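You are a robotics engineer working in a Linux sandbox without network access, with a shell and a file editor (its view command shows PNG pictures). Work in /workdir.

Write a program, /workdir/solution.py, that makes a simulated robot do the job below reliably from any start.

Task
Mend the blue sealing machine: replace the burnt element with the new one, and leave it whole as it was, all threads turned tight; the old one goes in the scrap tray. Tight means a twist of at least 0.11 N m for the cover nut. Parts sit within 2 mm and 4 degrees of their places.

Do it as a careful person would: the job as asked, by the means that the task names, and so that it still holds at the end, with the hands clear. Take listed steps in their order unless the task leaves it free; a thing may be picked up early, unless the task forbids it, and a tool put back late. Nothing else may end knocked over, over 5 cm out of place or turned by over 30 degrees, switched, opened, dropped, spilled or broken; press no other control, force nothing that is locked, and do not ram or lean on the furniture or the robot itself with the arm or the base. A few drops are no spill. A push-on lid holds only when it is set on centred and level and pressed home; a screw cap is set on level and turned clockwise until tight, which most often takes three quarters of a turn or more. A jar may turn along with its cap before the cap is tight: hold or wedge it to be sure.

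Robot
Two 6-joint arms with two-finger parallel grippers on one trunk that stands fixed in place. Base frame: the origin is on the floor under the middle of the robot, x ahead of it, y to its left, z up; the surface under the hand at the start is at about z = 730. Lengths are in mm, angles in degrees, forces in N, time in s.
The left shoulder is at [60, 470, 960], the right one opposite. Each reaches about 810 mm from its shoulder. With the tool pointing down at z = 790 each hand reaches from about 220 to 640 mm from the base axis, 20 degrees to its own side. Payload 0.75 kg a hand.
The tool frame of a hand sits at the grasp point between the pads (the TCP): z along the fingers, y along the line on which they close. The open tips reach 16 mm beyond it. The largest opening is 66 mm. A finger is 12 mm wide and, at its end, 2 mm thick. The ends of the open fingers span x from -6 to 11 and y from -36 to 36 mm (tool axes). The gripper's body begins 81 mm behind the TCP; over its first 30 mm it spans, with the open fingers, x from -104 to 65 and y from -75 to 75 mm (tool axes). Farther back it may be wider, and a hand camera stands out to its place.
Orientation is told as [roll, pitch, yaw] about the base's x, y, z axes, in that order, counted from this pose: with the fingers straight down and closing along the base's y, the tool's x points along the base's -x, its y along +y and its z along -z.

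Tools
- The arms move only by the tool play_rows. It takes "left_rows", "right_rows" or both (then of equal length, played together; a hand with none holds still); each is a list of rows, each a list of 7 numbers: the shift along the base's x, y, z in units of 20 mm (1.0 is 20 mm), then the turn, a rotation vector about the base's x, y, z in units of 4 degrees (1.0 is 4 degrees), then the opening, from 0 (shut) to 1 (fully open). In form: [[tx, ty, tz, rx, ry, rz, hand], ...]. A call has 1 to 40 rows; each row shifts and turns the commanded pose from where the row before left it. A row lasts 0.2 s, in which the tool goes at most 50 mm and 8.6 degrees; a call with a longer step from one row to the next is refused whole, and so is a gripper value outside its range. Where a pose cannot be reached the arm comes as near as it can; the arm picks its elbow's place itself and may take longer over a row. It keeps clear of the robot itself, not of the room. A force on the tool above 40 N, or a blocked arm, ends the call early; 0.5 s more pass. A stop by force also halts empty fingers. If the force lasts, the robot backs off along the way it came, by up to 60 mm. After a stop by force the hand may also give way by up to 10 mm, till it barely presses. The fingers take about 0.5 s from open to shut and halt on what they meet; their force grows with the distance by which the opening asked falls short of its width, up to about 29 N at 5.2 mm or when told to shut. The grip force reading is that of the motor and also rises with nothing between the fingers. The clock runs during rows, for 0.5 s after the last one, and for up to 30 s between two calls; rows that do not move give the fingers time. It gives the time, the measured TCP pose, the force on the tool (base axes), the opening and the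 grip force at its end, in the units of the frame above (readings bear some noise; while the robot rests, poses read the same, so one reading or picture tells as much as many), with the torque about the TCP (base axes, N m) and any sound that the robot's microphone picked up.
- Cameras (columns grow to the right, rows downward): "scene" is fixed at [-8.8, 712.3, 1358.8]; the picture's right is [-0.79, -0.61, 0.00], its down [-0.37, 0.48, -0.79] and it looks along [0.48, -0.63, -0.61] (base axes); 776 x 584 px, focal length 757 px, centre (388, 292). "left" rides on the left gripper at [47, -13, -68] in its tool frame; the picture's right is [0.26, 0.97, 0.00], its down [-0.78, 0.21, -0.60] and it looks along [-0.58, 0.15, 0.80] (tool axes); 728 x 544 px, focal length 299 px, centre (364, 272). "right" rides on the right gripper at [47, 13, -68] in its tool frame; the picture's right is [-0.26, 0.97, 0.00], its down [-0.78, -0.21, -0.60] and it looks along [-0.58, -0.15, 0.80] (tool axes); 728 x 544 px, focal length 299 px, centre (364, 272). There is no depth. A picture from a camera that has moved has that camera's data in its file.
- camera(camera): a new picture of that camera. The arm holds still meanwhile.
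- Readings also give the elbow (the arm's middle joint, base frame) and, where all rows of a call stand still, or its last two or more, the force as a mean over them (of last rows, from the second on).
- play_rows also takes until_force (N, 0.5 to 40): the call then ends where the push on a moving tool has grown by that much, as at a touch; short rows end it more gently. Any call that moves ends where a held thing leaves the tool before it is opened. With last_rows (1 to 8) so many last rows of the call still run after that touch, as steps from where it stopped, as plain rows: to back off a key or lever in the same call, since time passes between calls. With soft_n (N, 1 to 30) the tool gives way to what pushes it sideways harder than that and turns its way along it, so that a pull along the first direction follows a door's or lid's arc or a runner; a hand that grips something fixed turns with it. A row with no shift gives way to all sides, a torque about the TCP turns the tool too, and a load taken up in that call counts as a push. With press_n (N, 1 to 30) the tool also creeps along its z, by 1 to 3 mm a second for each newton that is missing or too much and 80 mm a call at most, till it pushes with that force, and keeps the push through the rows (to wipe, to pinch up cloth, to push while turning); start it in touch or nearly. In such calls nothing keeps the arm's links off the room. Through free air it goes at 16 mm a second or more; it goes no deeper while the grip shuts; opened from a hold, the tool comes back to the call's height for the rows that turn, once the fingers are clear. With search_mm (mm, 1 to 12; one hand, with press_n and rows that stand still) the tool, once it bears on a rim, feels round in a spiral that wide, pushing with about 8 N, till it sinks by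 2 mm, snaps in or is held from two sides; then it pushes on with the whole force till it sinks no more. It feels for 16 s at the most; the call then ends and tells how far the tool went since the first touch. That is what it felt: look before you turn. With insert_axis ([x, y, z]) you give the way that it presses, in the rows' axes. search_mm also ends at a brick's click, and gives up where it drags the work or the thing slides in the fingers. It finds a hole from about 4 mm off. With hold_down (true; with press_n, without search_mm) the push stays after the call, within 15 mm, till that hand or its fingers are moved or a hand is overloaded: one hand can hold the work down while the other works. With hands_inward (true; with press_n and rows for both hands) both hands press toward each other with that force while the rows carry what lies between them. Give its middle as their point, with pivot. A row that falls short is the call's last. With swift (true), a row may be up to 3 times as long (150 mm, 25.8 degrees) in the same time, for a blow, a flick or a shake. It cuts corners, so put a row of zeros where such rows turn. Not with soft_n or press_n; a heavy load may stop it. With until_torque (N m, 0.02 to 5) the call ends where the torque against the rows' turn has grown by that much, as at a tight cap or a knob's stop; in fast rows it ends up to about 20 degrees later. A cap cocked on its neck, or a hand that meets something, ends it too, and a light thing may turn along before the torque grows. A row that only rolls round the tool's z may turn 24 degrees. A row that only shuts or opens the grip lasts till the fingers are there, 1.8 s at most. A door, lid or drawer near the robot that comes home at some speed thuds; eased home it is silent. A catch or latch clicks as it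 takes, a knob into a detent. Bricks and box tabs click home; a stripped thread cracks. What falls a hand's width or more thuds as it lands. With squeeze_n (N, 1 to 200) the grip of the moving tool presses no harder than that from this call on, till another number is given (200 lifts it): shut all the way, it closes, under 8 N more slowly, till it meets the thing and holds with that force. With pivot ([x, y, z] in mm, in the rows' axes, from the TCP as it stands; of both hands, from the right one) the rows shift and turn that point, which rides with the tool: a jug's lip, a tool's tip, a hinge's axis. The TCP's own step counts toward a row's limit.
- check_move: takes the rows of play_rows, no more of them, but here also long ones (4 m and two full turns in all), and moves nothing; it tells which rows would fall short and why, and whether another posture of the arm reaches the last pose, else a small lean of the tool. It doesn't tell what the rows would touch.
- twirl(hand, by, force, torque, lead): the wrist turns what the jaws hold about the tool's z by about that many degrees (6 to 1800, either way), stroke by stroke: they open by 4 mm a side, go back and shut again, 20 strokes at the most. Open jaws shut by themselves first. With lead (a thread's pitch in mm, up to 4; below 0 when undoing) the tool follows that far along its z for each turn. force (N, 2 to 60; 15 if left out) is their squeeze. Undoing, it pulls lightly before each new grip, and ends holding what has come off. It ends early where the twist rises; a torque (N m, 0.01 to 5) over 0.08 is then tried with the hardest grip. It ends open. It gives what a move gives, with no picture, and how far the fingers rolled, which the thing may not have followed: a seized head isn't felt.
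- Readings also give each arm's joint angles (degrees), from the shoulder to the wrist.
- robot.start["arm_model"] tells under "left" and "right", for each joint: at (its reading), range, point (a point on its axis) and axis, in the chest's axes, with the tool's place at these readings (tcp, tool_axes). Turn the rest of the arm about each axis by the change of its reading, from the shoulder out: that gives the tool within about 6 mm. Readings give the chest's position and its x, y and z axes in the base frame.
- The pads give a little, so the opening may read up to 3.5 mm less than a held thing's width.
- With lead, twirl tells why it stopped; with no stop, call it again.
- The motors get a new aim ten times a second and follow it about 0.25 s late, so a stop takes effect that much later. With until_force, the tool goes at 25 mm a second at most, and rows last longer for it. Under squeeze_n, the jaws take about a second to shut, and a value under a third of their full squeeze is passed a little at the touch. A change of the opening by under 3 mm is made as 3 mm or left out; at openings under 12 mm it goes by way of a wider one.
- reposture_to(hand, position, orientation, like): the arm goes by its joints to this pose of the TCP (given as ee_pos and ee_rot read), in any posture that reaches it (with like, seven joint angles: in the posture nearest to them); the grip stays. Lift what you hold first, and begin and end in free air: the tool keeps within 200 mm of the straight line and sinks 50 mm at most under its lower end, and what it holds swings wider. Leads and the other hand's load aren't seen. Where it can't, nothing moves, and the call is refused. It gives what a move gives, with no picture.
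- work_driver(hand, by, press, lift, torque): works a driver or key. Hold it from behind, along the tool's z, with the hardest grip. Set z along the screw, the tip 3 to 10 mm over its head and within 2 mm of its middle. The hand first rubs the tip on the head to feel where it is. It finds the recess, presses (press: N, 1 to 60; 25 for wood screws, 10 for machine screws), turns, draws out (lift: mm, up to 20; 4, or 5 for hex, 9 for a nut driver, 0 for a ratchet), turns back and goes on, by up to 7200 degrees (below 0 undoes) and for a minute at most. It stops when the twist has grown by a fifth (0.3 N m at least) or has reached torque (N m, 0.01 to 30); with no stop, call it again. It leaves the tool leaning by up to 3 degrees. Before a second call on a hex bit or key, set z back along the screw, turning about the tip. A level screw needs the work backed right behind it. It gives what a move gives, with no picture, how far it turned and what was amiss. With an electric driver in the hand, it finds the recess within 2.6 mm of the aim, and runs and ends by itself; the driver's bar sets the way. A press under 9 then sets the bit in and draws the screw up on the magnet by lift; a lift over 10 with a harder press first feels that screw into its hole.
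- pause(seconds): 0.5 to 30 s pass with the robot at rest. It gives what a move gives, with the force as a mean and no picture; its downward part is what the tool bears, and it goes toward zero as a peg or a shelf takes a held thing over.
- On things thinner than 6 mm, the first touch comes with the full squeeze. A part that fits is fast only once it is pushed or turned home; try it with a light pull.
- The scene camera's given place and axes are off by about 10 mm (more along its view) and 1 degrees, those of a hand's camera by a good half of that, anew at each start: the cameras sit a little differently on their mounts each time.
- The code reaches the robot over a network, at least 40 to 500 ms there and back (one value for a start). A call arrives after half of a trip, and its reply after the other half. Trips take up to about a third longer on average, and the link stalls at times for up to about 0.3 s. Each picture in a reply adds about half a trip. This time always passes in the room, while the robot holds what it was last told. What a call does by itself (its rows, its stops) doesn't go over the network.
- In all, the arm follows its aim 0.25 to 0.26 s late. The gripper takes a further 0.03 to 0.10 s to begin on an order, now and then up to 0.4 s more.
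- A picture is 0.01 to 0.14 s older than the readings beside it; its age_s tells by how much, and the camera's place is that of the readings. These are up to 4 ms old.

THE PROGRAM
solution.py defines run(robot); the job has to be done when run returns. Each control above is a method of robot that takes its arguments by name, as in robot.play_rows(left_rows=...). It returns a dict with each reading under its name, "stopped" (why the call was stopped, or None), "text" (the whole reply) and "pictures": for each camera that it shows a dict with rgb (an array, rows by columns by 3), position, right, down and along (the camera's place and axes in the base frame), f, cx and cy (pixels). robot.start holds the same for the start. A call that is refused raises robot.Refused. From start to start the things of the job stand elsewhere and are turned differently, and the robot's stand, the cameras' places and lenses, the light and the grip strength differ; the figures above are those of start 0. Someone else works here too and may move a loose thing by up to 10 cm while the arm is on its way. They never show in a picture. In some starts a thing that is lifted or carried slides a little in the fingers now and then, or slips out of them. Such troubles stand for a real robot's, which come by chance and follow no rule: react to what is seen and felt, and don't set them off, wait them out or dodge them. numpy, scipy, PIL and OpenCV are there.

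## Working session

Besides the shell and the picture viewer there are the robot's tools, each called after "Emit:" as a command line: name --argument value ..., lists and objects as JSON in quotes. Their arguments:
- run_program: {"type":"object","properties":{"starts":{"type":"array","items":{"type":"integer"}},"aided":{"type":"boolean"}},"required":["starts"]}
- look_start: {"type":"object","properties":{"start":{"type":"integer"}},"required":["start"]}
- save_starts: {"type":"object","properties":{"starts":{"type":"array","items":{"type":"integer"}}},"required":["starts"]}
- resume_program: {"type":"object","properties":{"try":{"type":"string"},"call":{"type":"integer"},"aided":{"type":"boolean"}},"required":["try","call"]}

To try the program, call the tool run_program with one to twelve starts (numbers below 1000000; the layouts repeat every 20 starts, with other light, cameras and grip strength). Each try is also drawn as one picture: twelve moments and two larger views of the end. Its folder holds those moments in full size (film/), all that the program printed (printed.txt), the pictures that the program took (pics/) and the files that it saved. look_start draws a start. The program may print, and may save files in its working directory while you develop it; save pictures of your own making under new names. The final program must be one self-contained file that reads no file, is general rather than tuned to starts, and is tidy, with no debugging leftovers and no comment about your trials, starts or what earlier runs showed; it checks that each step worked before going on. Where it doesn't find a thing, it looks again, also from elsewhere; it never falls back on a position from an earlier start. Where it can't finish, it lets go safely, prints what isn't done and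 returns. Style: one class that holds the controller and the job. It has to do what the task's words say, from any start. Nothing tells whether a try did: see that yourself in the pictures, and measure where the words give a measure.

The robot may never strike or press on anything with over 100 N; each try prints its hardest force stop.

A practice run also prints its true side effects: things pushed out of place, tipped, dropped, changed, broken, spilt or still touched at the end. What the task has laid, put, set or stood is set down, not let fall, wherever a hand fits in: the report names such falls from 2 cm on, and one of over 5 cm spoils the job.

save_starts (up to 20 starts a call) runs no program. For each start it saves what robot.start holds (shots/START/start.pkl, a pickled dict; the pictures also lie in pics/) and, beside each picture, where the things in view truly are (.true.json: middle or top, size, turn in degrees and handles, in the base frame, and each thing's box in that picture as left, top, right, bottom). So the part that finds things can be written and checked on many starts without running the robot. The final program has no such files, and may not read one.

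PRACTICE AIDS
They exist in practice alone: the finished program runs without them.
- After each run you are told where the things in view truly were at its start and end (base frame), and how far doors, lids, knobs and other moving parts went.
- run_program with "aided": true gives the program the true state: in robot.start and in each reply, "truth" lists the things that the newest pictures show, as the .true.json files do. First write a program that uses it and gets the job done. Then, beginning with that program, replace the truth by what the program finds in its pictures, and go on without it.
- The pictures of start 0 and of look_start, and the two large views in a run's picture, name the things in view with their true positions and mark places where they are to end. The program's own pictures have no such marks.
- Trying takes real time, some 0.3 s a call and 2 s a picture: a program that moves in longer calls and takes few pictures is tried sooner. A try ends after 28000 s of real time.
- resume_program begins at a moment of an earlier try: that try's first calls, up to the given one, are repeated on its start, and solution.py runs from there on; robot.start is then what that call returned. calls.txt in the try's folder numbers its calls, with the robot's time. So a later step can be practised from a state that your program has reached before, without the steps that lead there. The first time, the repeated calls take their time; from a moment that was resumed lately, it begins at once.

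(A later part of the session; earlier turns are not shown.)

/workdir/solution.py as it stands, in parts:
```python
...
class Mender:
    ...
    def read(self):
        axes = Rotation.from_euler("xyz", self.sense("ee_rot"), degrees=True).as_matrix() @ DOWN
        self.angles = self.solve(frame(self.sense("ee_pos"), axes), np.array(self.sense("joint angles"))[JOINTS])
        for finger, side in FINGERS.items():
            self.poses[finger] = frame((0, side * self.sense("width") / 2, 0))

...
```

Emit:
run_program --starts '[804,824,801,802,807,808,810,813,815,816,818,819]' --aided false

```text
start 804: the program ran to its end; ended at 1315 s after 692 calls; force stops 0; side effects: none; picture: runs/089_start804/film.png
truly, at the start (base frame, mm): new element middle [265.0, 250.0, 756.0], turned -90.0 degrees; non-stick cover middle [380.0, 140.0, 803.0], turned -90.0 degrees; terminal cap middle [380.0, 228.0, 815.0], turned -90.0 degrees; terminal cap middle [380.0, 52.0, 815.0], turned -90.0 degrees; cover nut middle [352.0, 182.0, 807.0], turned -90.0 degrees; cover nut middle [408.0, 98.0, 807.0], turned -90.0 degrees; burnt element middle [380.0, 140.0, 805.0], turned -90.0 degrees; scrap tray top [260.0, -30.0, 744.0], turned -90.0 degrees; sealing machine arm middle [380.0, -112.0, 843.0], turned to 178.0 degrees (shut 0.0, open 178.0); scrap tray middle [260.0, -30.0, 751.0], turned -90.0 degrees; blue sealing machine middle [376.0, 140.0, 794.0], turned -90.0 degrees; sealer repair work board middle [305.0, 120.0, 742.0], turned -90.0 degrees; sealer repair leaflet middle [615.0, 116.0, 863.0], turned -92.0 degrees; kitchen scale tare button middle [464.0, 745.0, 779.0], slid to -0.0 (shut 0.0, open 2.0)
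truly, at the end (base frame, mm): new element middle [379.0, 143.0, 805.0], turned -90.0 degrees; non-stick cover middle [380.0, 143.0, 803.0], turned -90.0 degrees; terminal cap middle [379.0, 230.0, 815.0], turned -110.0 degrees; terminal cap middle [379.0, 54.0, 815.0], turned -90.0 degrees; cover nut middle [351.0, 184.0, 807.0], turned 116.0 degrees; cover nut middle [407.0, 100.0, 807.0], turned 81.0 degrees; burnt element middle [262.0, -32.0, 746.0], turned -90.0 degrees; scrap tray top [260.0, -30.0, 744.0], turned -90.0 degrees; blue sealing machine middle [374.0, 142.0, 794.0], turned -90.0 degrees; sealer repair work board middle [305.0, 120.0, 742.0], turned -90.0 degrees; sealing machine arm middle [380.0, -110.0, 843.0], turned to 178.0 degrees (shut 0.0, open 178.0); sealer repair leaflet middle [615.0, 116.0, 863.0], turned -92.0 degrees; scrap tray middle [260.0, -30.0, 751.0], turned -90.0 degrees
truly, parts that move: sealing machine arm turns from 0 (shut) to 178 (open) degrees: 178 at the start, 178 to 178 on the way, 178 at the end; kitchen scale tare button slides from 0 (shut) to 2 (open) mm: -0 at the start, -0 to -0 on the way, -0 at the end
The sealer is mended.

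start 824: the program ran to its end; ended at 1351 s after 702 calls; force stops 0; side effects: none; picture: runs/089_start824/film.png
truly, at the start (base frame, mm): new element middle [265.0, 250.0, 756.0], turned -90.0 degrees; non-stick cover middle [380.0, 140.0, 803.0], turned -90.0 degrees; terminal cap middle [380.0, 228.0, 815.0], turned -90.0 degrees; terminal cap middle [380.0, 52.0, 815.0], turned -90.0 degrees; cover nut middle [352.0, 182.0, 807.0], turned -90.0 degrees; cover nut middle [408.0, 98.0, 807.0], turned -90.0 degrees; burnt element middle [380.0, 140.0, 805.0], turned -90.0 degrees; scrap tray top [260.0, -30.0, 744.0], turned -90.0 degrees; sealing machine arm middle [380.0, -113.0, 843.0], turned to 178.0 degrees (shut 0.0, open 178.0); scrap tray middle [260.0, -30.0, 751.0], turned -90.0 degrees; blue sealing machine middle [376.0, 140.0, 794.0], turned -90.0 degrees; sealer repair work board middle [305.0, 120.0, 742.0], turned -90.0 degrees; sealer repair leaflet middle [615.0, 116.0, 863.0], turned -92.0 degrees; kitchen scale tare button middle [464.0, 745.0, 779.0], slid to -0.0 (shut 0.0, open 2.0)
truly, at the end (base frame, mm): new element middle [379.0, 142.0, 805.0], turned -90.0 degrees; non-stick cover middle [379.0, 141.0, 803.0], turned -90.0 degrees; terminal cap middle [379.0, 229.0, 815.0], turned -89.0 degrees; terminal cap middle [379.0, 53.0, 815.0], turned -78.0 degrees; cover nut middle [351.0, 183.0, 807.0], turned 120.0 degrees; cover nut middle [407.0, 100.0, 807.0], turned 77.0 degrees; blue sealing machine middle [375.0, 141.0, 794.0], turned -90.0 degrees; sealer repair work board middle [305.0, 120.0, 742.0], turned -90.0 degrees; sealing machine arm middle [380.0, -111.0, 843.0], turned to 178.0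 degrees (shut 0.0, open 178.0); sealer repair leaflet middle [615.0, 116.0, 863.0], turned -92.0 degrees
truly, parts that move: sealing machine arm turns from 0 (shut) to 178 (open) degrees: 178 at the start, 178 to 178 on the way, 178 at the end; kitchen scale tare button slides from 0 (shut) to 2 (open) mm: -0 at the start, -0 to -0 on the way, -0 at the end
The sealer is mended.

start 801: the program ran to its end; ended at 1319 s after 702 calls; force stops 0; side effects: none; picture: runs/089_start801/film.png
truly, at the start (base frame, mm): new element middle [265.0, 350.0, 756.0], turned -90.0 degrees; non-stick cover middle [380.0, 240.0, 803.0], turned -90.0 degrees; terminal cap middle [380.0, 328.0, 815.0], turned -90.0 degrees; terminal cap middle [380.0, 152.0, 815.0], turned -90.0 degrees; cover nut middle [352.0, 282.0, 807.0], turned -90.0 degrees; cover nut middle [408.0, 198.0, 807.0], turned -90.0 degrees; burnt element middle [380.0, 240.0, 805.0], turned -90.0 degrees; scrap tray top [260.0, 70.0, 744.0], turned -90.0 degrees; sealing machine arm middle [380.0, -13.0, 843.0], turned to 178.0 degrees (shut 0.0, open 178.0); scrap tray middle [260.0, 70.0, 751.0], turned -90.0 degrees; blue sealing machine middle [376.0, 240.0, 794.0], turned -90.0 degrees; sealer repair work board middle [305.0, 220.0, 742.0], turned -90.0 degrees; sealer repair leaflet middle [629.0, 285.0, 863.0], turned -96.0 degrees
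truly, at the end (base frame, mm): new element middle [379.0, 242.0, 805.0], turned -90.0 degrees; non-stick cover middle [378.0, 242.0, 803.0], turned -89.0 degrees; terminal cap middle [378.0, 329.0, 815.0], turned -88.0 degrees; terminal cap middle [379.0, 153.0, 815.0], turned -90.0 degrees; cover nut middle [350.0, 283.0, 807.0], turned 114.0 degrees; cover nut middle [407.0, 199.0, 807.0], turned 114.0 degrees; burnt element middle [261.0, 70.0, 746.0], turned -90.0 degrees; blue sealing machine middle [374.0, 241.0, 794.0], turned -89.0 degrees; sealer repair work board middle [305.0, 220.0, 742.0], turned -90.0 degrees; sealing machine arm middle [381.0, -11.0, 843.0], turned to 178.0 degrees (shut 0.0, open 178.0); scrap tray middle [260.0, 70.0, 751.0], turned -90.0 degrees; sealer repair leaflet middle [629.0, 285.0, 863.0], turned -96.0 degrees
truly, parts that move: sealing machine arm turns from 0 (shut) to 178 (open) degrees: 178 at the start, 178 to 178 on the way, 178 at the end; kitchen scale tare button slides from 0 (shut) to 2 (open) mm: -0 at the start, -0 to -0 on the way, -0 at the end
The sealer is mended.

start 802: the program ran to its end; ended at 1551 s after 699 calls; force stops 0; side effects: none; picture: runs/089_start802/film.png
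truly, at the start (base frame, mm): new element middle [265.0, 300.0, 756.0], turned -90.0 degrees; non-stick cover middle [380.0, 190.0, 803.0], turned -90.0 degrees; terminal cap middle [380.0, 278.0, 815.0], turned -90.0 degrees; terminal cap middle [380.0, 102.0, 815.0], turned -90.0 degrees; cover nut middle [352.0, 232.0, 807.0], turned -90.0 degrees; cover nut middle [408.0, 148.0, 807.0], turned -90.0 degrees; burnt element middle [380.0, 190.0, 805.0], turned -90.0 degrees; scrap tray top [260.0, 20.0, 744.0], turned -90.0 degrees; sealing machine arm middle [380.0, -63.0, 843.0], turned to 178.0 degrees (shut 0.0, open 178.0); scrap tray middle [260.0, 20.0, 751.0], turned -90.0 degrees; blue sealing machine middle [376.0, 190.0, 794.0], turned -90.0 degrees; sealer repair work board middle [305.0, 170.0, 742.0], turned -90.0 degrees; sealer repair leaflet middle [630.0, 110.0, 863.0], turned -87.0 degrees
truly, at the end (base frame, mm): new element middle [378.0, 193.0, 805.0], turned -89.0 degrees; non-stick cover middle [378.0, 193.0, 803.0], turned -90.0 degrees; terminal cap middle [378.0, 280.0, 815.0], turned -90.0 degrees; terminal cap middle [379.0, 104.0, 815.0], turned -91.0 degrees; cover nut middle [350.0, 234.0, 807.0], turned 106.0 degrees; cover nut middle [407.0, 150.0, 807.0], turned 116.0 degrees; burnt element middle [262.0, 18.0, 746.0], turned -90.0 degrees; scrap tray top [260.0, 20.0, 744.0], turned -90.0 degrees; blue sealing machine middle [374.0, 192.0, 794.0], turned -90.0 degrees; sealer repair work board middle [305.0, 170.0, 742.0], turned -90.0 degrees; sealing machine arm middle [380.0, -60.0, 843.0], turned to 178.0 degrees (shut 0.0, open 178.0); scrap tray middle [260.0, 20.0, 751.0], turned -90.0 degrees; sealer repair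 leaflet middle [630.0, 110.0, 863.0], turned -87.0 degrees
truly, parts that move: sealing machine arm turns from 0 (shut) to 178 (open) degrees: 178 at the start, 178 to 178 on the way, 178 at the end; kitchen scale tare button slides from 0 (shut) to 2 (open) mm: -0 at the start, -0 to -0 on the way, -0 at the end
The sealer is mended.

start 807: the program ran to its end; ended at 1320 s after 687 calls; force stops 0; side effects: none; picture: runs/089_start807/film.png
truly, at the start (base frame, mm): new element middle [315.0, -50.0, 756.0], turned -90.0 degrees; non-stick cover middle [430.0, -160.0, 803.0], turned -90.0 degrees; terminal cap middle [430.0, -72.0, 815.0], turned -90.0 degrees; terminal cap middle [430.0, -248.0, 815.0], turned -90.0 degrees; cover nut middle [402.0, -118.0, 807.0], turned -90.0 degrees; cover nut middle [458.0, -202.0, 807.0], turned -90.0 degrees; burnt element middle [430.0, -160.0, 805.0], turned -90.0 degrees; scrap tray top [310.0, -330.0, 744.0], turned -90.0 degrees; sealing machine arm middle [430.0, -413.0, 843.0], turned to 178.0 degrees (shut 0.0, open 178.0); blue sealing machine middle [425.0, -160.0, 794.0], turned -90.0 degrees; scrap tray middle [310.0, -330.0, 751.0], turned -90.0 degrees; sealer repair work board middle [355.0, -180.0, 742.0], turned -90.0 degrees; sealer repair leaflet middle [673.0, -128.0, 863.0], turned -95.0 degrees
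truly, at the end (base frame, mm): new element middle [428.0, -161.0, 805.0], turned -89.0 degrees; non-stick cover middle [428.0, -160.0, 803.0], turned -89.0 degrees; terminal cap middle [426.0, -73.0, 815.0], turned -76.0 degrees; terminal cap middle [430.0, -249.0, 815.0], turned -89.0 degrees; cover nut middle [399.0, -120.0, 807.0], turned 120.0 degrees; cover nut middle [457.0, -202.0, 807.0], turned 109.0 degrees; burnt element middle [310.0, -329.0, 746.0], turned -90.0 degrees; scrap tray top [310.0, -330.0, 744.0], turned -90.0 degrees; blue sealing machine middle [423.0, -161.0, 794.0], turned -89.0 degrees; sealer repair work board middle [355.0, -180.0, 742.0], turned -90.0 degrees; sealing machine arm middle [433.0, -413.0, 843.0], turned to 178.0 degrees (shut 0.0, open 178.0); scrap tray middle [310.0, -330.0, 751.0], turned -90.0 degrees; sealer repair leaflet middle [673.0, -128.0, 863.0], turned -95.0 degrees; marker pen middle [510.0, 630.0, 769.0], turned -172.0 degrees; kitchen scale middle [600.0, 500.0, 769.0], turned -90.0 degrees
truly, parts that move: sealing machine arm turns from 0 (shut) to 178 (open) degrees: 178 at the start, 178 to 178 on the way, 178 at the end; kitchen scale tare button slides from 0 (shut) to 2 (open) mm: -0 at the start, -0 to -0 on the way, -0 at the end
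The sealer is mended.

start 808: the program ran to its end; ended at 1555 s after 721 calls; force stops 0; side effects: none; picture: runs/089_start808/film.png
truly, at the start (base frame, mm): new element middle [315.0, -50.0, 756.0], turned -90.0 degrees; non-stick cover middle [430.0, -160.0, 803.0], turned -90.0 degrees; terminal cap middle [430.0, -72.0, 815.0], turned -90.0 degrees; terminal cap middle [430.0, -248.0, 815.0], turned -90.0 degrees; cover nut middle [402.0, -118.0, 807.0], turned -90.0 degrees; cover nut middle [458.0, -202.0, 807.0], turned -90.0 degrees; burnt element middle [430.0, -160.0, 805.0], turned -90.0 degrees; scrap tray top [310.0, -330.0, 744.0], turned -90.0 degrees; sealing machine arm middle [430.0, -412.0, 843.0], turned to 178.0 degrees (shut 0.0, open 178.0); scrap tray middle [310.0, -330.0, 751.0], turned -90.0 degrees; blue sealing machine middle [426.0, -160.0, 794.0], turned -90.0 degrees; sealer repair work board middle [355.0, -180.0, 742.0], turned -90.0 degrees
truly, at the end (base frame, mm): new element middle [429.0, -160.0, 805.0], turned -89.0 degrees; non-stick cover middle [430.0, -159.0, 803.0], turned -89.0 degrees; terminal cap middle [428.0, -72.0, 815.0], turned -89.0 degrees; terminal cap middle [430.0, -248.0, 815.0], turned -90.0 degrees; cover nut middle [401.0, -118.0, 807.0], turned 115.0 degrees; cover nut middle [458.0, -201.0, 807.0], turned 116.0 degrees; burnt element middle [311.0, -329.0, 746.0], turned -90.0 degrees; scrap tray top [310.0, -330.0, 744.0], turned -90.0 degrees; blue sealing machine middle [425.0, -160.0, 794.0], turned -89.0 degrees; sealer repair work board middle [355.0, -180.0, 742.0], turned -90.0 degrees; sealing machine arm middle [432.0, -412.0, 843.0], turned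 to 178.0 degrees (shut 0.0, open 178.0); scrap tray middle [310.0, -330.0, 751.0], turned -90.0 degrees; sealer repair leaflet middle [691.0, -180.0, 863.0], turned -99.0 degrees; marker pen middle [510.0, 630.0, 769.0], turned -172.0 degrees; kitchen scale middle [600.0, 500.0, 769.0], turned -90.0 degrees
truly, parts that move: sealing machine arm turns from 0 (shut) to 178 (open) degrees: 178 at the start, 178 to 178 on the way, 178 at the end; kitchen scale tare button slides from 0 (shut) to 2 (open) mm: -0 at the start, -0 to -0 on the way, -0 at the end
The sealer is mended.

start 810: the program ran to its end; ended at 1540 s after 721 calls; force stops 0; side effects: none; picture: runs/089_start810/film.png
truly, at the start (base frame, mm): new element middle [315.0, -50.0, 756.0], turned -90.0 degrees; non-stick cover middle [430.0, -160.0, 803.0], turned -90.0 degrees; terminal cap middle [430.0, -72.0, 815.0], turned -90.0 degrees; terminal cap middle [430.0, -248.0, 815.0], turned -90.0 degrees; cover nut middle [402.0, -118.0, 807.0], turned -90.0 degrees; cover nut middle [458.0, -202.0, 807.0], turned -90.0 degrees; burnt element middle [430.0, -160.0, 805.0], turned -90.0 degrees; scrap tray top [310.0, -330.0, 744.0], turned -90.0 degrees; sealing machine arm middle [430.0, -413.0, 843.0], turned to 178.0 degrees (shut 0.0, open 178.0); marker pen middle [510.0, 630.0, 769.0], turned -172.0 degrees; kitchen scale tare button middle [514.0, 445.0, 779.0], slid to -0.0 (shut 0.0, open 2.0); kitchen scale middle [600.0, 500.0, 769.0], turned -90.0 degrees; scrap tray middle [310.0, -330.0, 751.0], turned -90.0 degrees; blue sealing machine middle [425.0, -160.0, 794.0], turned -90.0 degrees; sealer repair work board middle [355.0, -180.0, 742.0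], turned -90.0 degrees; sealer repair leaflet middle [695.0, -189.0, 863.0], turned -98.0 degrees
truly, at the end (base frame, mm): new element middle [429.0, -161.0, 805.0], turned -89.0 degrees; non-stick cover middle [429.0, -161.0, 803.0], turned -89.0 degrees; terminal cap middle [428.0, -73.0, 815.0], turned -89.0 degrees; terminal cap middle [429.0, -249.0, 815.0], turned -117.0 degrees; cover nut middle [400.0, -119.0, 807.0], turned 80.0 degrees; cover nut middle [457.0, -203.0, 807.0], turned 114.0 degrees; burnt element middle [309.0, -331.0, 746.0], turned -90.0 degrees; scrap tray top [310.0, -330.0, 744.0], turned -90.0 degrees; blue sealing machine middle [424.0, -161.0, 794.0], turned -90.0 degrees; sealer repair work board middle [355.0, -180.0, 742.0], turned -90.0 degrees; sealing machine arm middle [431.0, -414.0, 843.0], turned to 178.0 degrees (shut 0.0, open 178.0); scrap tray middle [310.0, -330.0, 751.0], turned -90.0 degrees; kitchen scale tare button middle [514.0, 445.0, 779.0], slid to -0.0 (shut 0.0, open 2.0); sealer repair leaflet middle [695.0, -189.0, 863.0], turned -98.0 degrees; marker pen middle [510.0, 630.0, 769.0], turned -172.0 degrees; kitchen scale middle [600.0, 500.0, 769.0], turned -90.0 degrees
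truly, parts that move: sealing machine arm turns from 0 (shut) to 178 (open) degrees: 178 at the start, 178 to 178 on the way, 178 at the end; kitchen scale tare button slides from 0 (shut) to 2 (open) mm: -0 at the start, -0 to -0 on the way, -0 at the end
The sealer is mended.

start 813: the program ran to its end; ended at 1275 s after 684 calls; force stops 0; side effects: none; picture: runs/089_start813/film.png
truly, at the start (base frame, mm): new element middle [265.0, 300.0, 756.0], turned -90.0 degrees; non-stick cover middle [380.0, 190.0, 803.0], turned -90.0 degrees; terminal cap middle [380.0, 278.0, 815.0], turned -90.0 degrees; terminal cap middle [380.0, 102.0, 815.0], turned -90.0 degrees; cover nut middle [352.0, 232.0, 807.0], turned -90.0 degrees; cover nut middle [408.0, 148.0, 807.0], turned -90.0 degrees; burnt element middle [380.0, 190.0, 805.0], turned -90.0 degrees; sealing machine arm middle [380.0, -63.0, 843.0], turned to 178.0 degrees (shut 0.0, open 178.0); scrap tray middle [260.0, 20.0, 751.0], turned -90.0 degrees; blue sealing machine middle [376.0, 190.0, 794.0], turned -90.0 degrees; sealer repair work board middle [305.0, 170.0, 742.0], turned -90.0 degrees; sealer repair leaflet middle [643.0, 154.0, 863.0], turned -80.0 degrees
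truly, at the end (base frame, mm): new element middle [379.0, 192.0, 805.0], turned -90.0 degrees; non-stick cover middle [379.0, 192.0, 803.0], turned -90.0 degrees; terminal cap middle [379.0, 279.0, 815.0], turned -76.0 degrees; terminal cap middle [379.0, 103.0, 815.0], turned -80.0 degrees; cover nut middle [351.0, 233.0, 807.0], turned 112.0 degrees; cover nut middle [407.0, 149.0, 807.0], turned 86.0 degrees; blue sealing machine middle [374.0, 191.0, 794.0], turned -90.0 degrees; sealer repair work board middle [305.0, 170.0, 742.0], turned -90.0 degrees; sealing machine arm middle [380.0, -61.0, 843.0], turned to 178.0 degrees (shut 0.0, open 178.0); scrap tray middle [260.0, 20.0, 751.0], turned -90.0 degrees; sealer repair leaflet middle [643.0, 154.0, 863.0], turned -80.0 degrees
truly, parts that move: sealing machine arm turns from 0 (shut) to 178 (open) degrees: 178 at the start, 178 to 178 on the way, 178 at the end; kitchen scale tare button slides from 0 (shut) to 2 (open) mm: -0 at the start, -0 to -0 on the way, -0 at the end
The sealer is mended.

start 815: the program ran to its end; ended at 1376 s after 713 calls; force stops 0; side effects: none; picture: runs/089_start815/film.png
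truly, at the start (base frame, mm): new element middle [265.0, 300.0, 756.0], turned -90.0 degrees; non-stick cover middle [380.0, 190.0, 803.0], turned -90.0 degrees; terminal cap middle [380.0, 278.0, 815.0], turned -90.0 degrees; terminal cap middle [380.0, 102.0, 815.0], turned -90.0 degrees; cover nut middle [352.0, 232.0, 807.0], turned -90.0 degrees; cover nut middle [408.0, 148.0, 807.0], turned -90.0 degrees; burnt element middle [380.0, 190.0, 805.0], turned -90.0 degrees; scrap tray top [260.0, 20.0, 744.0], turned -90.0 degrees; sealing machine arm middle [380.0, -63.0, 843.0], turned to 178.0 degrees (shut 0.0, open 178.0); scrap tray middle [260.0, 20.0, 751.0], turned -90.0 degrees; blue sealing machine middle [376.0, 190.0, 794.0], turned -90.0 degrees; sealer repair work board middle [305.0, 170.0, 742.0], turned -90.0 degrees; sealer repair leaflet middle [630.0, 228.0, 863.0], turned -99.0 degrees
truly, at the end (base frame, mm): new element middle [378.0, 191.0, 805.0], turned -90.0 degrees; non-stick cover middle [379.0, 192.0, 803.0], turned -90.0 degrees; terminal cap middle [378.0, 279.0, 815.0], turned -90.0 degrees; terminal cap middle [379.0, 103.0, 815.0], turned -89.0 degrees; cover nut middle [350.0, 233.0, 807.0], turned -168.0 degrees; cover nut middle [407.0, 149.0, 807.0], turned 103.0 degrees; burnt element middle [261.0, 17.0, 746.0], turned -90.0 degrees; scrap tray top [260.0, 20.0, 744.0], turned -90.0 degrees; blue sealing machine middle [374.0, 191.0, 794.0], turned -90.0 degrees; sealer repair work board middle [305.0, 170.0, 742.0], turned -90.0 degrees; sealing machine arm middle [380.0, -61.0, 843.0], turned to 178.0 degrees (shut 0.0, open 178.0); scrap tray middle [260.0, 20.0, 751.0], turned -90.0 degrees; sealer repair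 leaflet middle [630.0, 228.0, 863.0], turned -99.0 degrees
truly, parts that move: sealing machine arm turns from 0 (shut) to 178 (open) degrees: 178 at the start, 178 to 178 on the way, 178 at the end; kitchen scale tare button slides from 0 (shut) to 2 (open) mm: -0 at the start, -0 to -0 on the way, -0 at the end
The sealer is mended.

start 816: the program ran to its end; ended at 1287 s after 694 calls; force stops 0; side effects: none; picture: runs/089_start816/film.png
truly, at the start (base frame, mm): new element middle [265.0, 300.0, 756.0], turned -90.0 degrees; non-stick cover middle [380.0, 190.0, 803.0], turned -90.0 degrees; terminal cap middle [380.0, 278.0, 815.0], turned -90.0 degrees; terminal cap middle [380.0, 102.0, 815.0], turned -90.0 degrees; cover nut middle [352.0, 232.0, 807.0], turned -90.0 degrees; cover nut middle [408.0, 148.0, 807.0], turned -90.0 degrees; burnt element middle [380.0, 190.0, 805.0], turned -90.0 degrees; scrap tray top [260.0, 20.0, 744.0], turned -90.0 degrees; sealing machine arm middle [380.0, -63.0, 843.0], turned to 178.0 degrees (shut 0.0, open 178.0); scrap tray middle [260.0, 20.0, 751.0], turned -90.0 degrees; blue sealing machine middle [376.0, 190.0, 794.0], turned -90.0 degrees; sealer repair work board middle [305.0, 170.0, 742.0], turned -90.0 degrees; sealer repair leaflet middle [623.0, 157.0, 863.0], turned -91.0 degrees; kitchen scale tare button middle [464.0, 795.0, 779.0], slid to -0.0 (shut 0.0, open 2.0)
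truly, at the end (base frame, mm): new element middle [378.0, 193.0, 805.0], turned -89.0 degrees; non-stick cover middle [378.0, 192.0, 803.0], turned -89.0 degrees; terminal cap middle [376.0, 280.0, 815.0], turned -89.0 degrees; terminal cap middle [379.0, 104.0, 815.0], turned -90.0 degrees; cover nut middle [349.0, 234.0, 807.0], turned 112.0 degrees; cover nut middle [406.0, 151.0, 807.0], turned 129.0 degrees; burnt element middle [263.0, 17.0, 746.0], turned -89.0 degrees; scrap tray top [260.0, 20.0, 744.0], turned -90.0 degrees; blue sealing machine middle [373.0, 192.0, 794.0], turned -89.0 degrees; sealer repair work board middle [305.0, 170.0, 742.0], turned -90.0 degrees; sealing machine arm middle [381.0, -60.0, 843.0], turned to 178.0 degrees (shut 0.0, open 178.0); sealer repair leaflet middle [623.0, 157.0, 863.0], turned -91.0 degrees; scrap tray middle [260.0, 20.0, 751.0], turned -90.0 degrees
truly, parts that move: sealing machine arm turns from 0 (shut) to 178 (open) degrees: 178 at the start, 178 to 178 on the way, 178 at the end; kitchen scale tare button slides from 0 (shut) to 2 (open) mm: -0 at the start, -0 to -0 on the way, -0 at the end
The sealer is mended.

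start 818: the program ran to its end; ended at 1611 s after 735 calls; force stops 0; side effects: none; picture: runs/089_start818/film.png
truly, at the start (base frame, mm): new element middle [315.0, -50.0, 756.0], turned -90.0 degrees; non-stick cover middle [430.0, -160.0, 803.0], turned -90.0 degrees; terminal cap middle [430.0, -72.0, 815.0], turned -90.0 degrees; terminal cap middle [430.0, -248.0, 815.0], turned -90.0 degrees; cover nut middle [402.0, -118.0, 807.0], turned -90.0 degrees; cover nut middle [458.0, -202.0, 807.0], turned -90.0 degrees; burnt element middle [430.0, -160.0, 805.0], turned -90.0 degrees; scrap tray top [310.0, -330.0, 744.0], turned -90.0 degrees; sealing machine arm middle [430.0, -412.0, 843.0], turned to 178.0 degrees (shut 0.0, open 178.0); scrap tray middle [310.0, -330.0, 751.0], turned -90.0 degrees; blue sealing machine middle [426.0, -160.0, 794.0], turned -90.0 degrees; sealer repair work board middle [355.0, -180.0, 742.0], turned -90.0 degrees; sealer repair leaflet middle [675.0, -179.0, 863.0], turned -83.0 degrees
truly, at the end (base frame, mm): new element middle [428.0, -161.0, 805.0], turned -89.0 degrees; non-stick cover middle [428.0, -161.0, 803.0], turned -89.0 degrees; terminal cap middle [427.0, -72.0, 815.0], turned -88.0 degrees; terminal cap middle [430.0, -248.0, 815.0], turned -89.0 degrees; cover nut middle [400.0, -118.0, 807.0], turned 91.0 degrees; cover nut middle [457.0, -202.0, 807.0], turned 120.0 degrees; burnt element middle [311.0, -330.0, 746.0], turned -90.0 degrees; scrap tray top [310.0, -330.0, 744.0], turned -90.0 degrees; blue sealing machine middle [424.0, -160.0, 794.0], turned -89.0 degrees; sealer repair work board middle [355.0, -180.0, 742.0], turned -90.0 degrees; sealing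 machine arm middle [432.0, -412.0, 843.0], turned to 178.0 degrees (shut 0.0, open 178.0); scrap tray middle [310.0, -330.0, 751.0], turned -90.0 degrees; sealer repair leaflet middle [675.0, -179.0, 863.0], turned -83.0 degrees; marker pen middle [510.0, 630.0, 769.0], turned -172.0 degrees; kitchen scale middle [600.0, 500.0, 769.0], turned -90.0 degrees
truly, parts that move: sealing machine arm turns from 0 (shut) to 178 (open) degrees: 178 at the start, 178 to 178 on the way, 178 at the end; kitchen scale tare button slides from 0 (shut) to 2 (open) mm: -0 at the start, -0 to -0 on the way, -0 at the end
The sealer is mended.

start 819: the program ran to its end; ended at 1453 s after 749 calls; force stops 0; side effects: none; picture: runs/089_start819/film.png
truly, at the start (base frame, mm): new element middle [315.0, -50.0, 756.0], turned -90.0 degrees; non-stick cover middle [430.0, -160.0, 803.0], turned -90.0 degrees; terminal cap middle [430.0, -72.0, 815.0], turned -90.0 degrees; terminal cap middle [430.0, -248.0, 815.0], turned -90.0 degrees; cover nut middle [402.0, -118.0, 807.0], turned -90.0 degrees; cover nut middle [458.0, -202.0, 807.0], turned -90.0 degrees; burnt element middle [430.0, -160.0, 805.0], turned -90.0 degrees; scrap tray top [310.0, -330.0, 744.0], turned -90.0 degrees; sealing machine arm middle [430.0, -412.0, 843.0], turned to 178.0 degrees (shut 0.0, open 178.0); blue sealing machine middle [426.0, -160.0, 794.0], turned -90.0 degrees; sealer repair work board middle [355.0, -180.0, 742.0], turned -90.0 degrees; scrap tray middle [310.0, -330.0, 751.0], turned -90.0 degrees; sealer repair leaflet middle [680.0, -131.0, 863.0], turned -95.0 degrees
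truly, at the end (base frame, mm): new element middle [429.0, -160.0, 805.0], turned -90.0 degrees; non-stick cover middle [429.0, -160.0, 803.0], turned -90.0 degrees; terminal cap middle [429.0, -72.0, 815.0], turned -89.0 degrees; terminal cap middle [430.0, -248.0, 815.0], turned -89.0 degrees; cover nut middle [401.0, -118.0, 807.0], turned 126.0 degrees; cover nut middle [457.0, -202.0, 807.0], turned 92.0 degrees; burnt element middle [310.0, -329.0, 746.0], turned -90.0 degrees; scrap tray top [313.0, -330.0, 744.0], turned -90.0 degrees; blue sealing machine middle [425.0, -160.0, 794.0], turned -90.0 degrees; sealer repair work board middle [355.0, -180.0, 742.0], turned -90.0 degrees; sealing machine arm middle [431.0, -413.0, 843.0], turned to 178.0 degrees (shut 0.0, open 178.0); scrap tray middle [313.0, -330.0, 751.0], turned -90.0 degrees; sealer repair leaflet middle [680.0, -131.0, 863.0], turned -95.0 degrees; marker pen middle [510.0, 630.0, 769.0], turned -172.0 degrees; kitchen scale middle [600.0, 500.0, 769.0], turned -90.0 degrees
truly, parts that move: sealing machine arm turns from 0 (shut) to 178 (open) degrees: 178 at the start, 178 to 178 on the way, 178 at the end; kitchen scale tare button slides from 0 (shut) to 2 (open) mm: -0 at the start, -0 to -0 on the way, -0 at the end
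The sealer is mended.
```

```bash
cd /workdir; for r in runs/089_start*; do echo $r $(ls $r/pics/*.png | wc -l) $(grep -c reposture $r/calls.txt) $(wc -l < $r/calls.txt); done; ls runs/089_start824/pics | tail -8; cat runs/089_start819/printed.txt; python3 - <<'E'
import glob,cv2,numpy as np
ims=[]
for r in ('824','813'):
    f=sorted(glob.glob(f'runs/089_start{r}/pics/*.png'))
    for p in f[-3:]:
        im=cv2.imread(p); im=cv2.resize(im,(560,420)); cv2.putText(im,r+' '+p.split('/')[-1],(8,410),0,.7,(0,255,255),2); ims.append(im)
cv2.imwrite('/tmp/a.png',np.vstack([np.hstack(ims[:3]),np.hstack(ims[3:])]))
E
```

```text
runs/089_start801 137 4 702
runs/089_start802 138 4 699
runs/089_start804 138 4 692
runs/089_start807 141 4 687
runs/089_start808 145 4 721
runs/089_start810 138 4 721
runs/089_start813 137 4 684
runs/089_start815 139 4 713
runs/089_start816 137 4 694
runs/089_start818 143 4 735
runs/089_start819 138 4 749
runs/089_start824 138 4 702
755_left.json
755_left.png
757_left.json
757_left.png
759_left.json
759_left.png
760_left.json
760_left.png
The sealer is mended.
```

View /tmp/a.png

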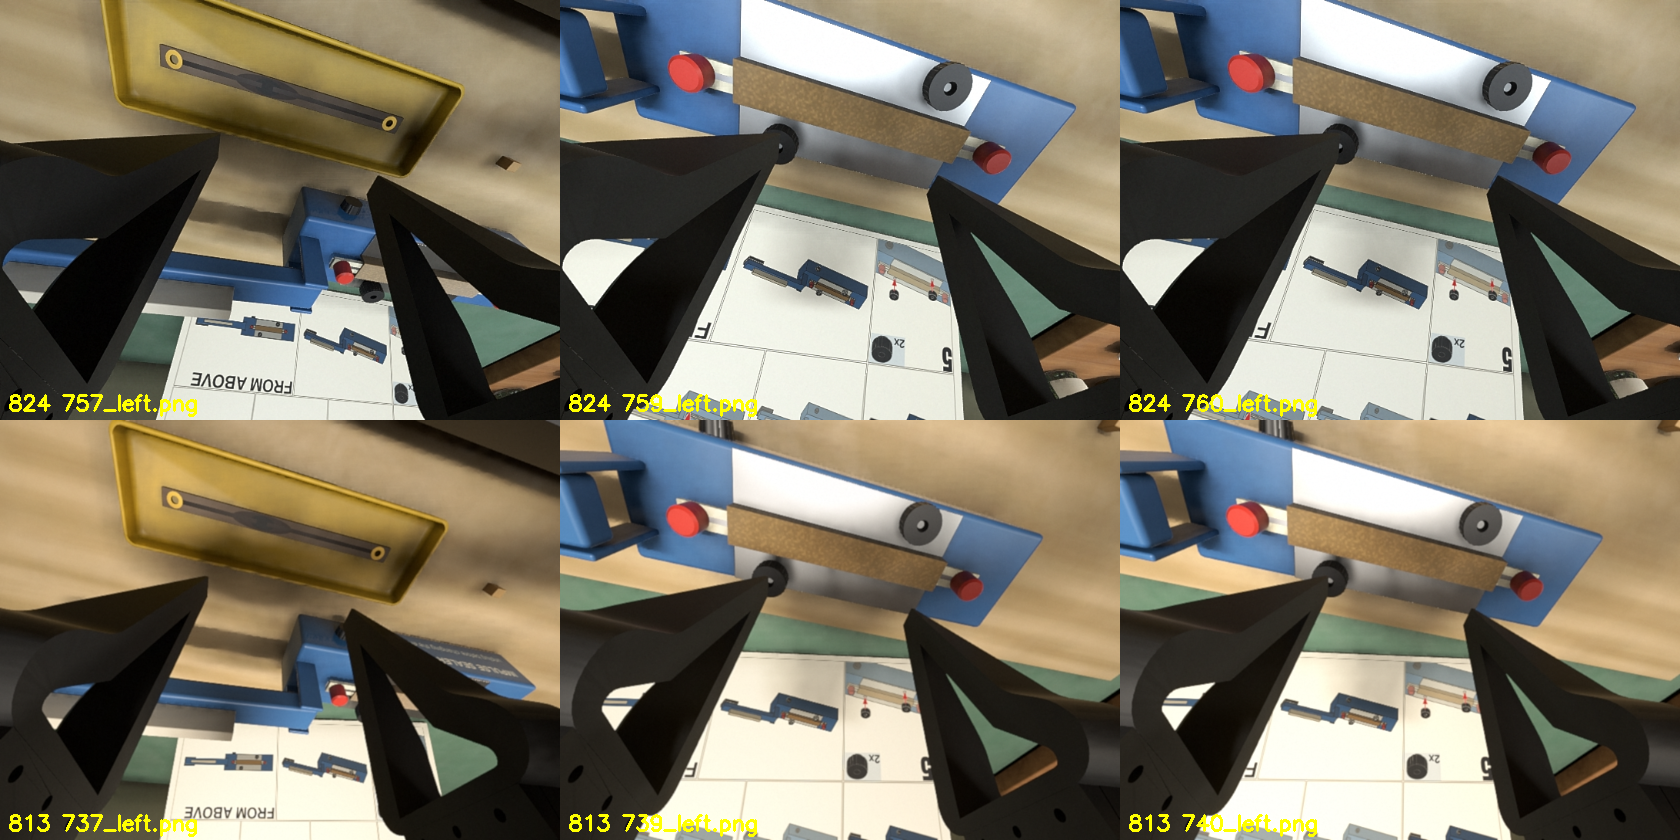

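View /workdir/runs/089_start819/film.png

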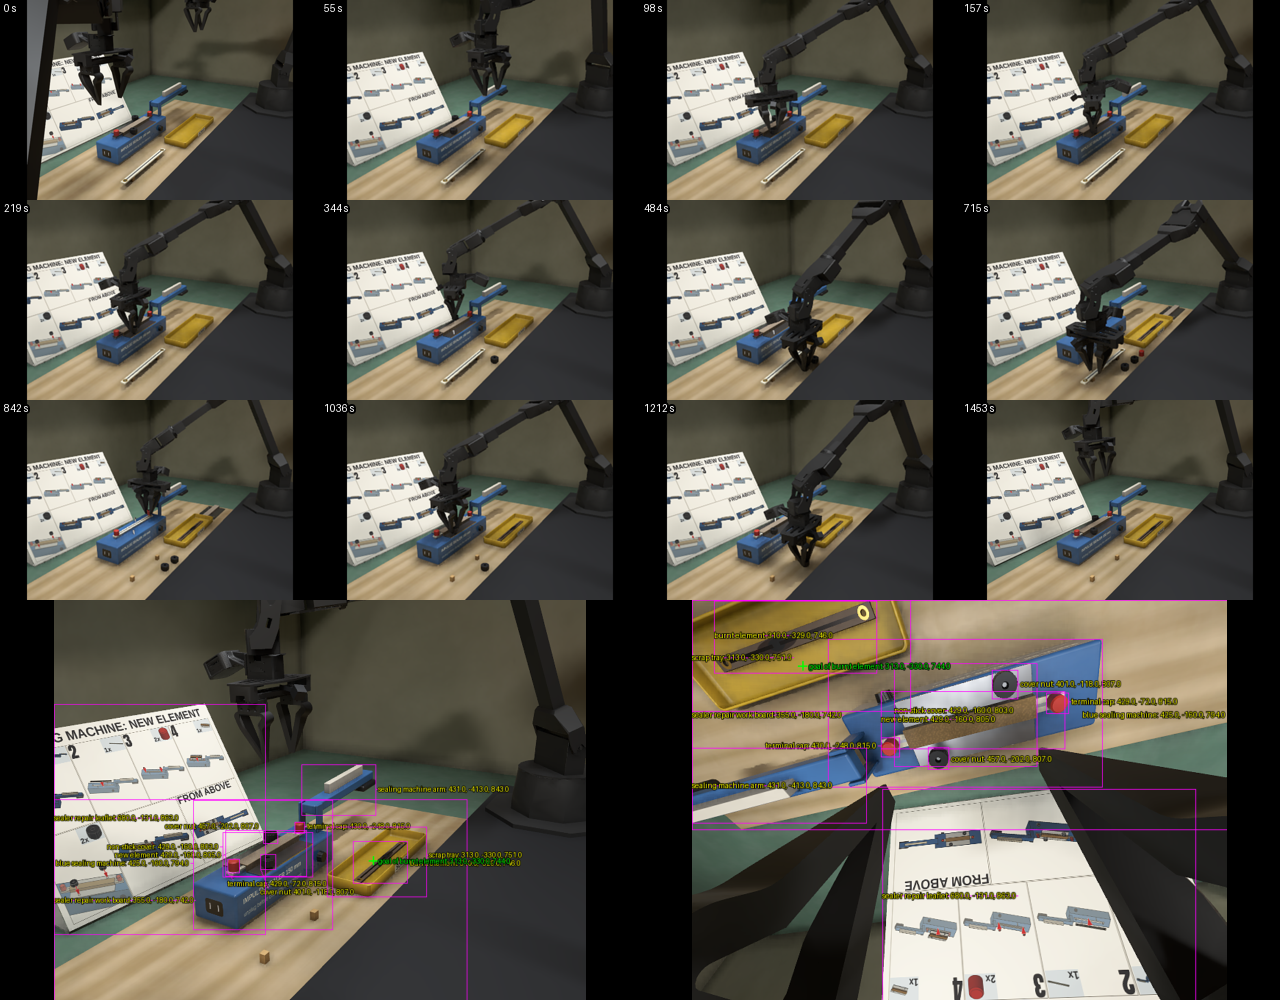

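```bash
cd /workdir; cmp solution.py dev/old/c15a/solution_clean.py && echo same; grep -nE "open\(|pickle|truth|/workdir|print\(|^class |^def run|^import|^from" solution.py; python3 -c "import ast;ast.parse(open('solution.py').read());print('ok')"
```

```text
same
6:import itertools
8:import cv2
9:import numpy as np
10:from scipy.spatial import ConvexHull
11:from scipy.spatial.transform import Rotation
530:class Mender:
1542:            print(f"Stopped because {mishaps[-1]}. Not done:", "; ".join(" ".join(step) for step in self.todo))
1545:            print("The sealer is mended.")
1548:def run(robot):
ok
```

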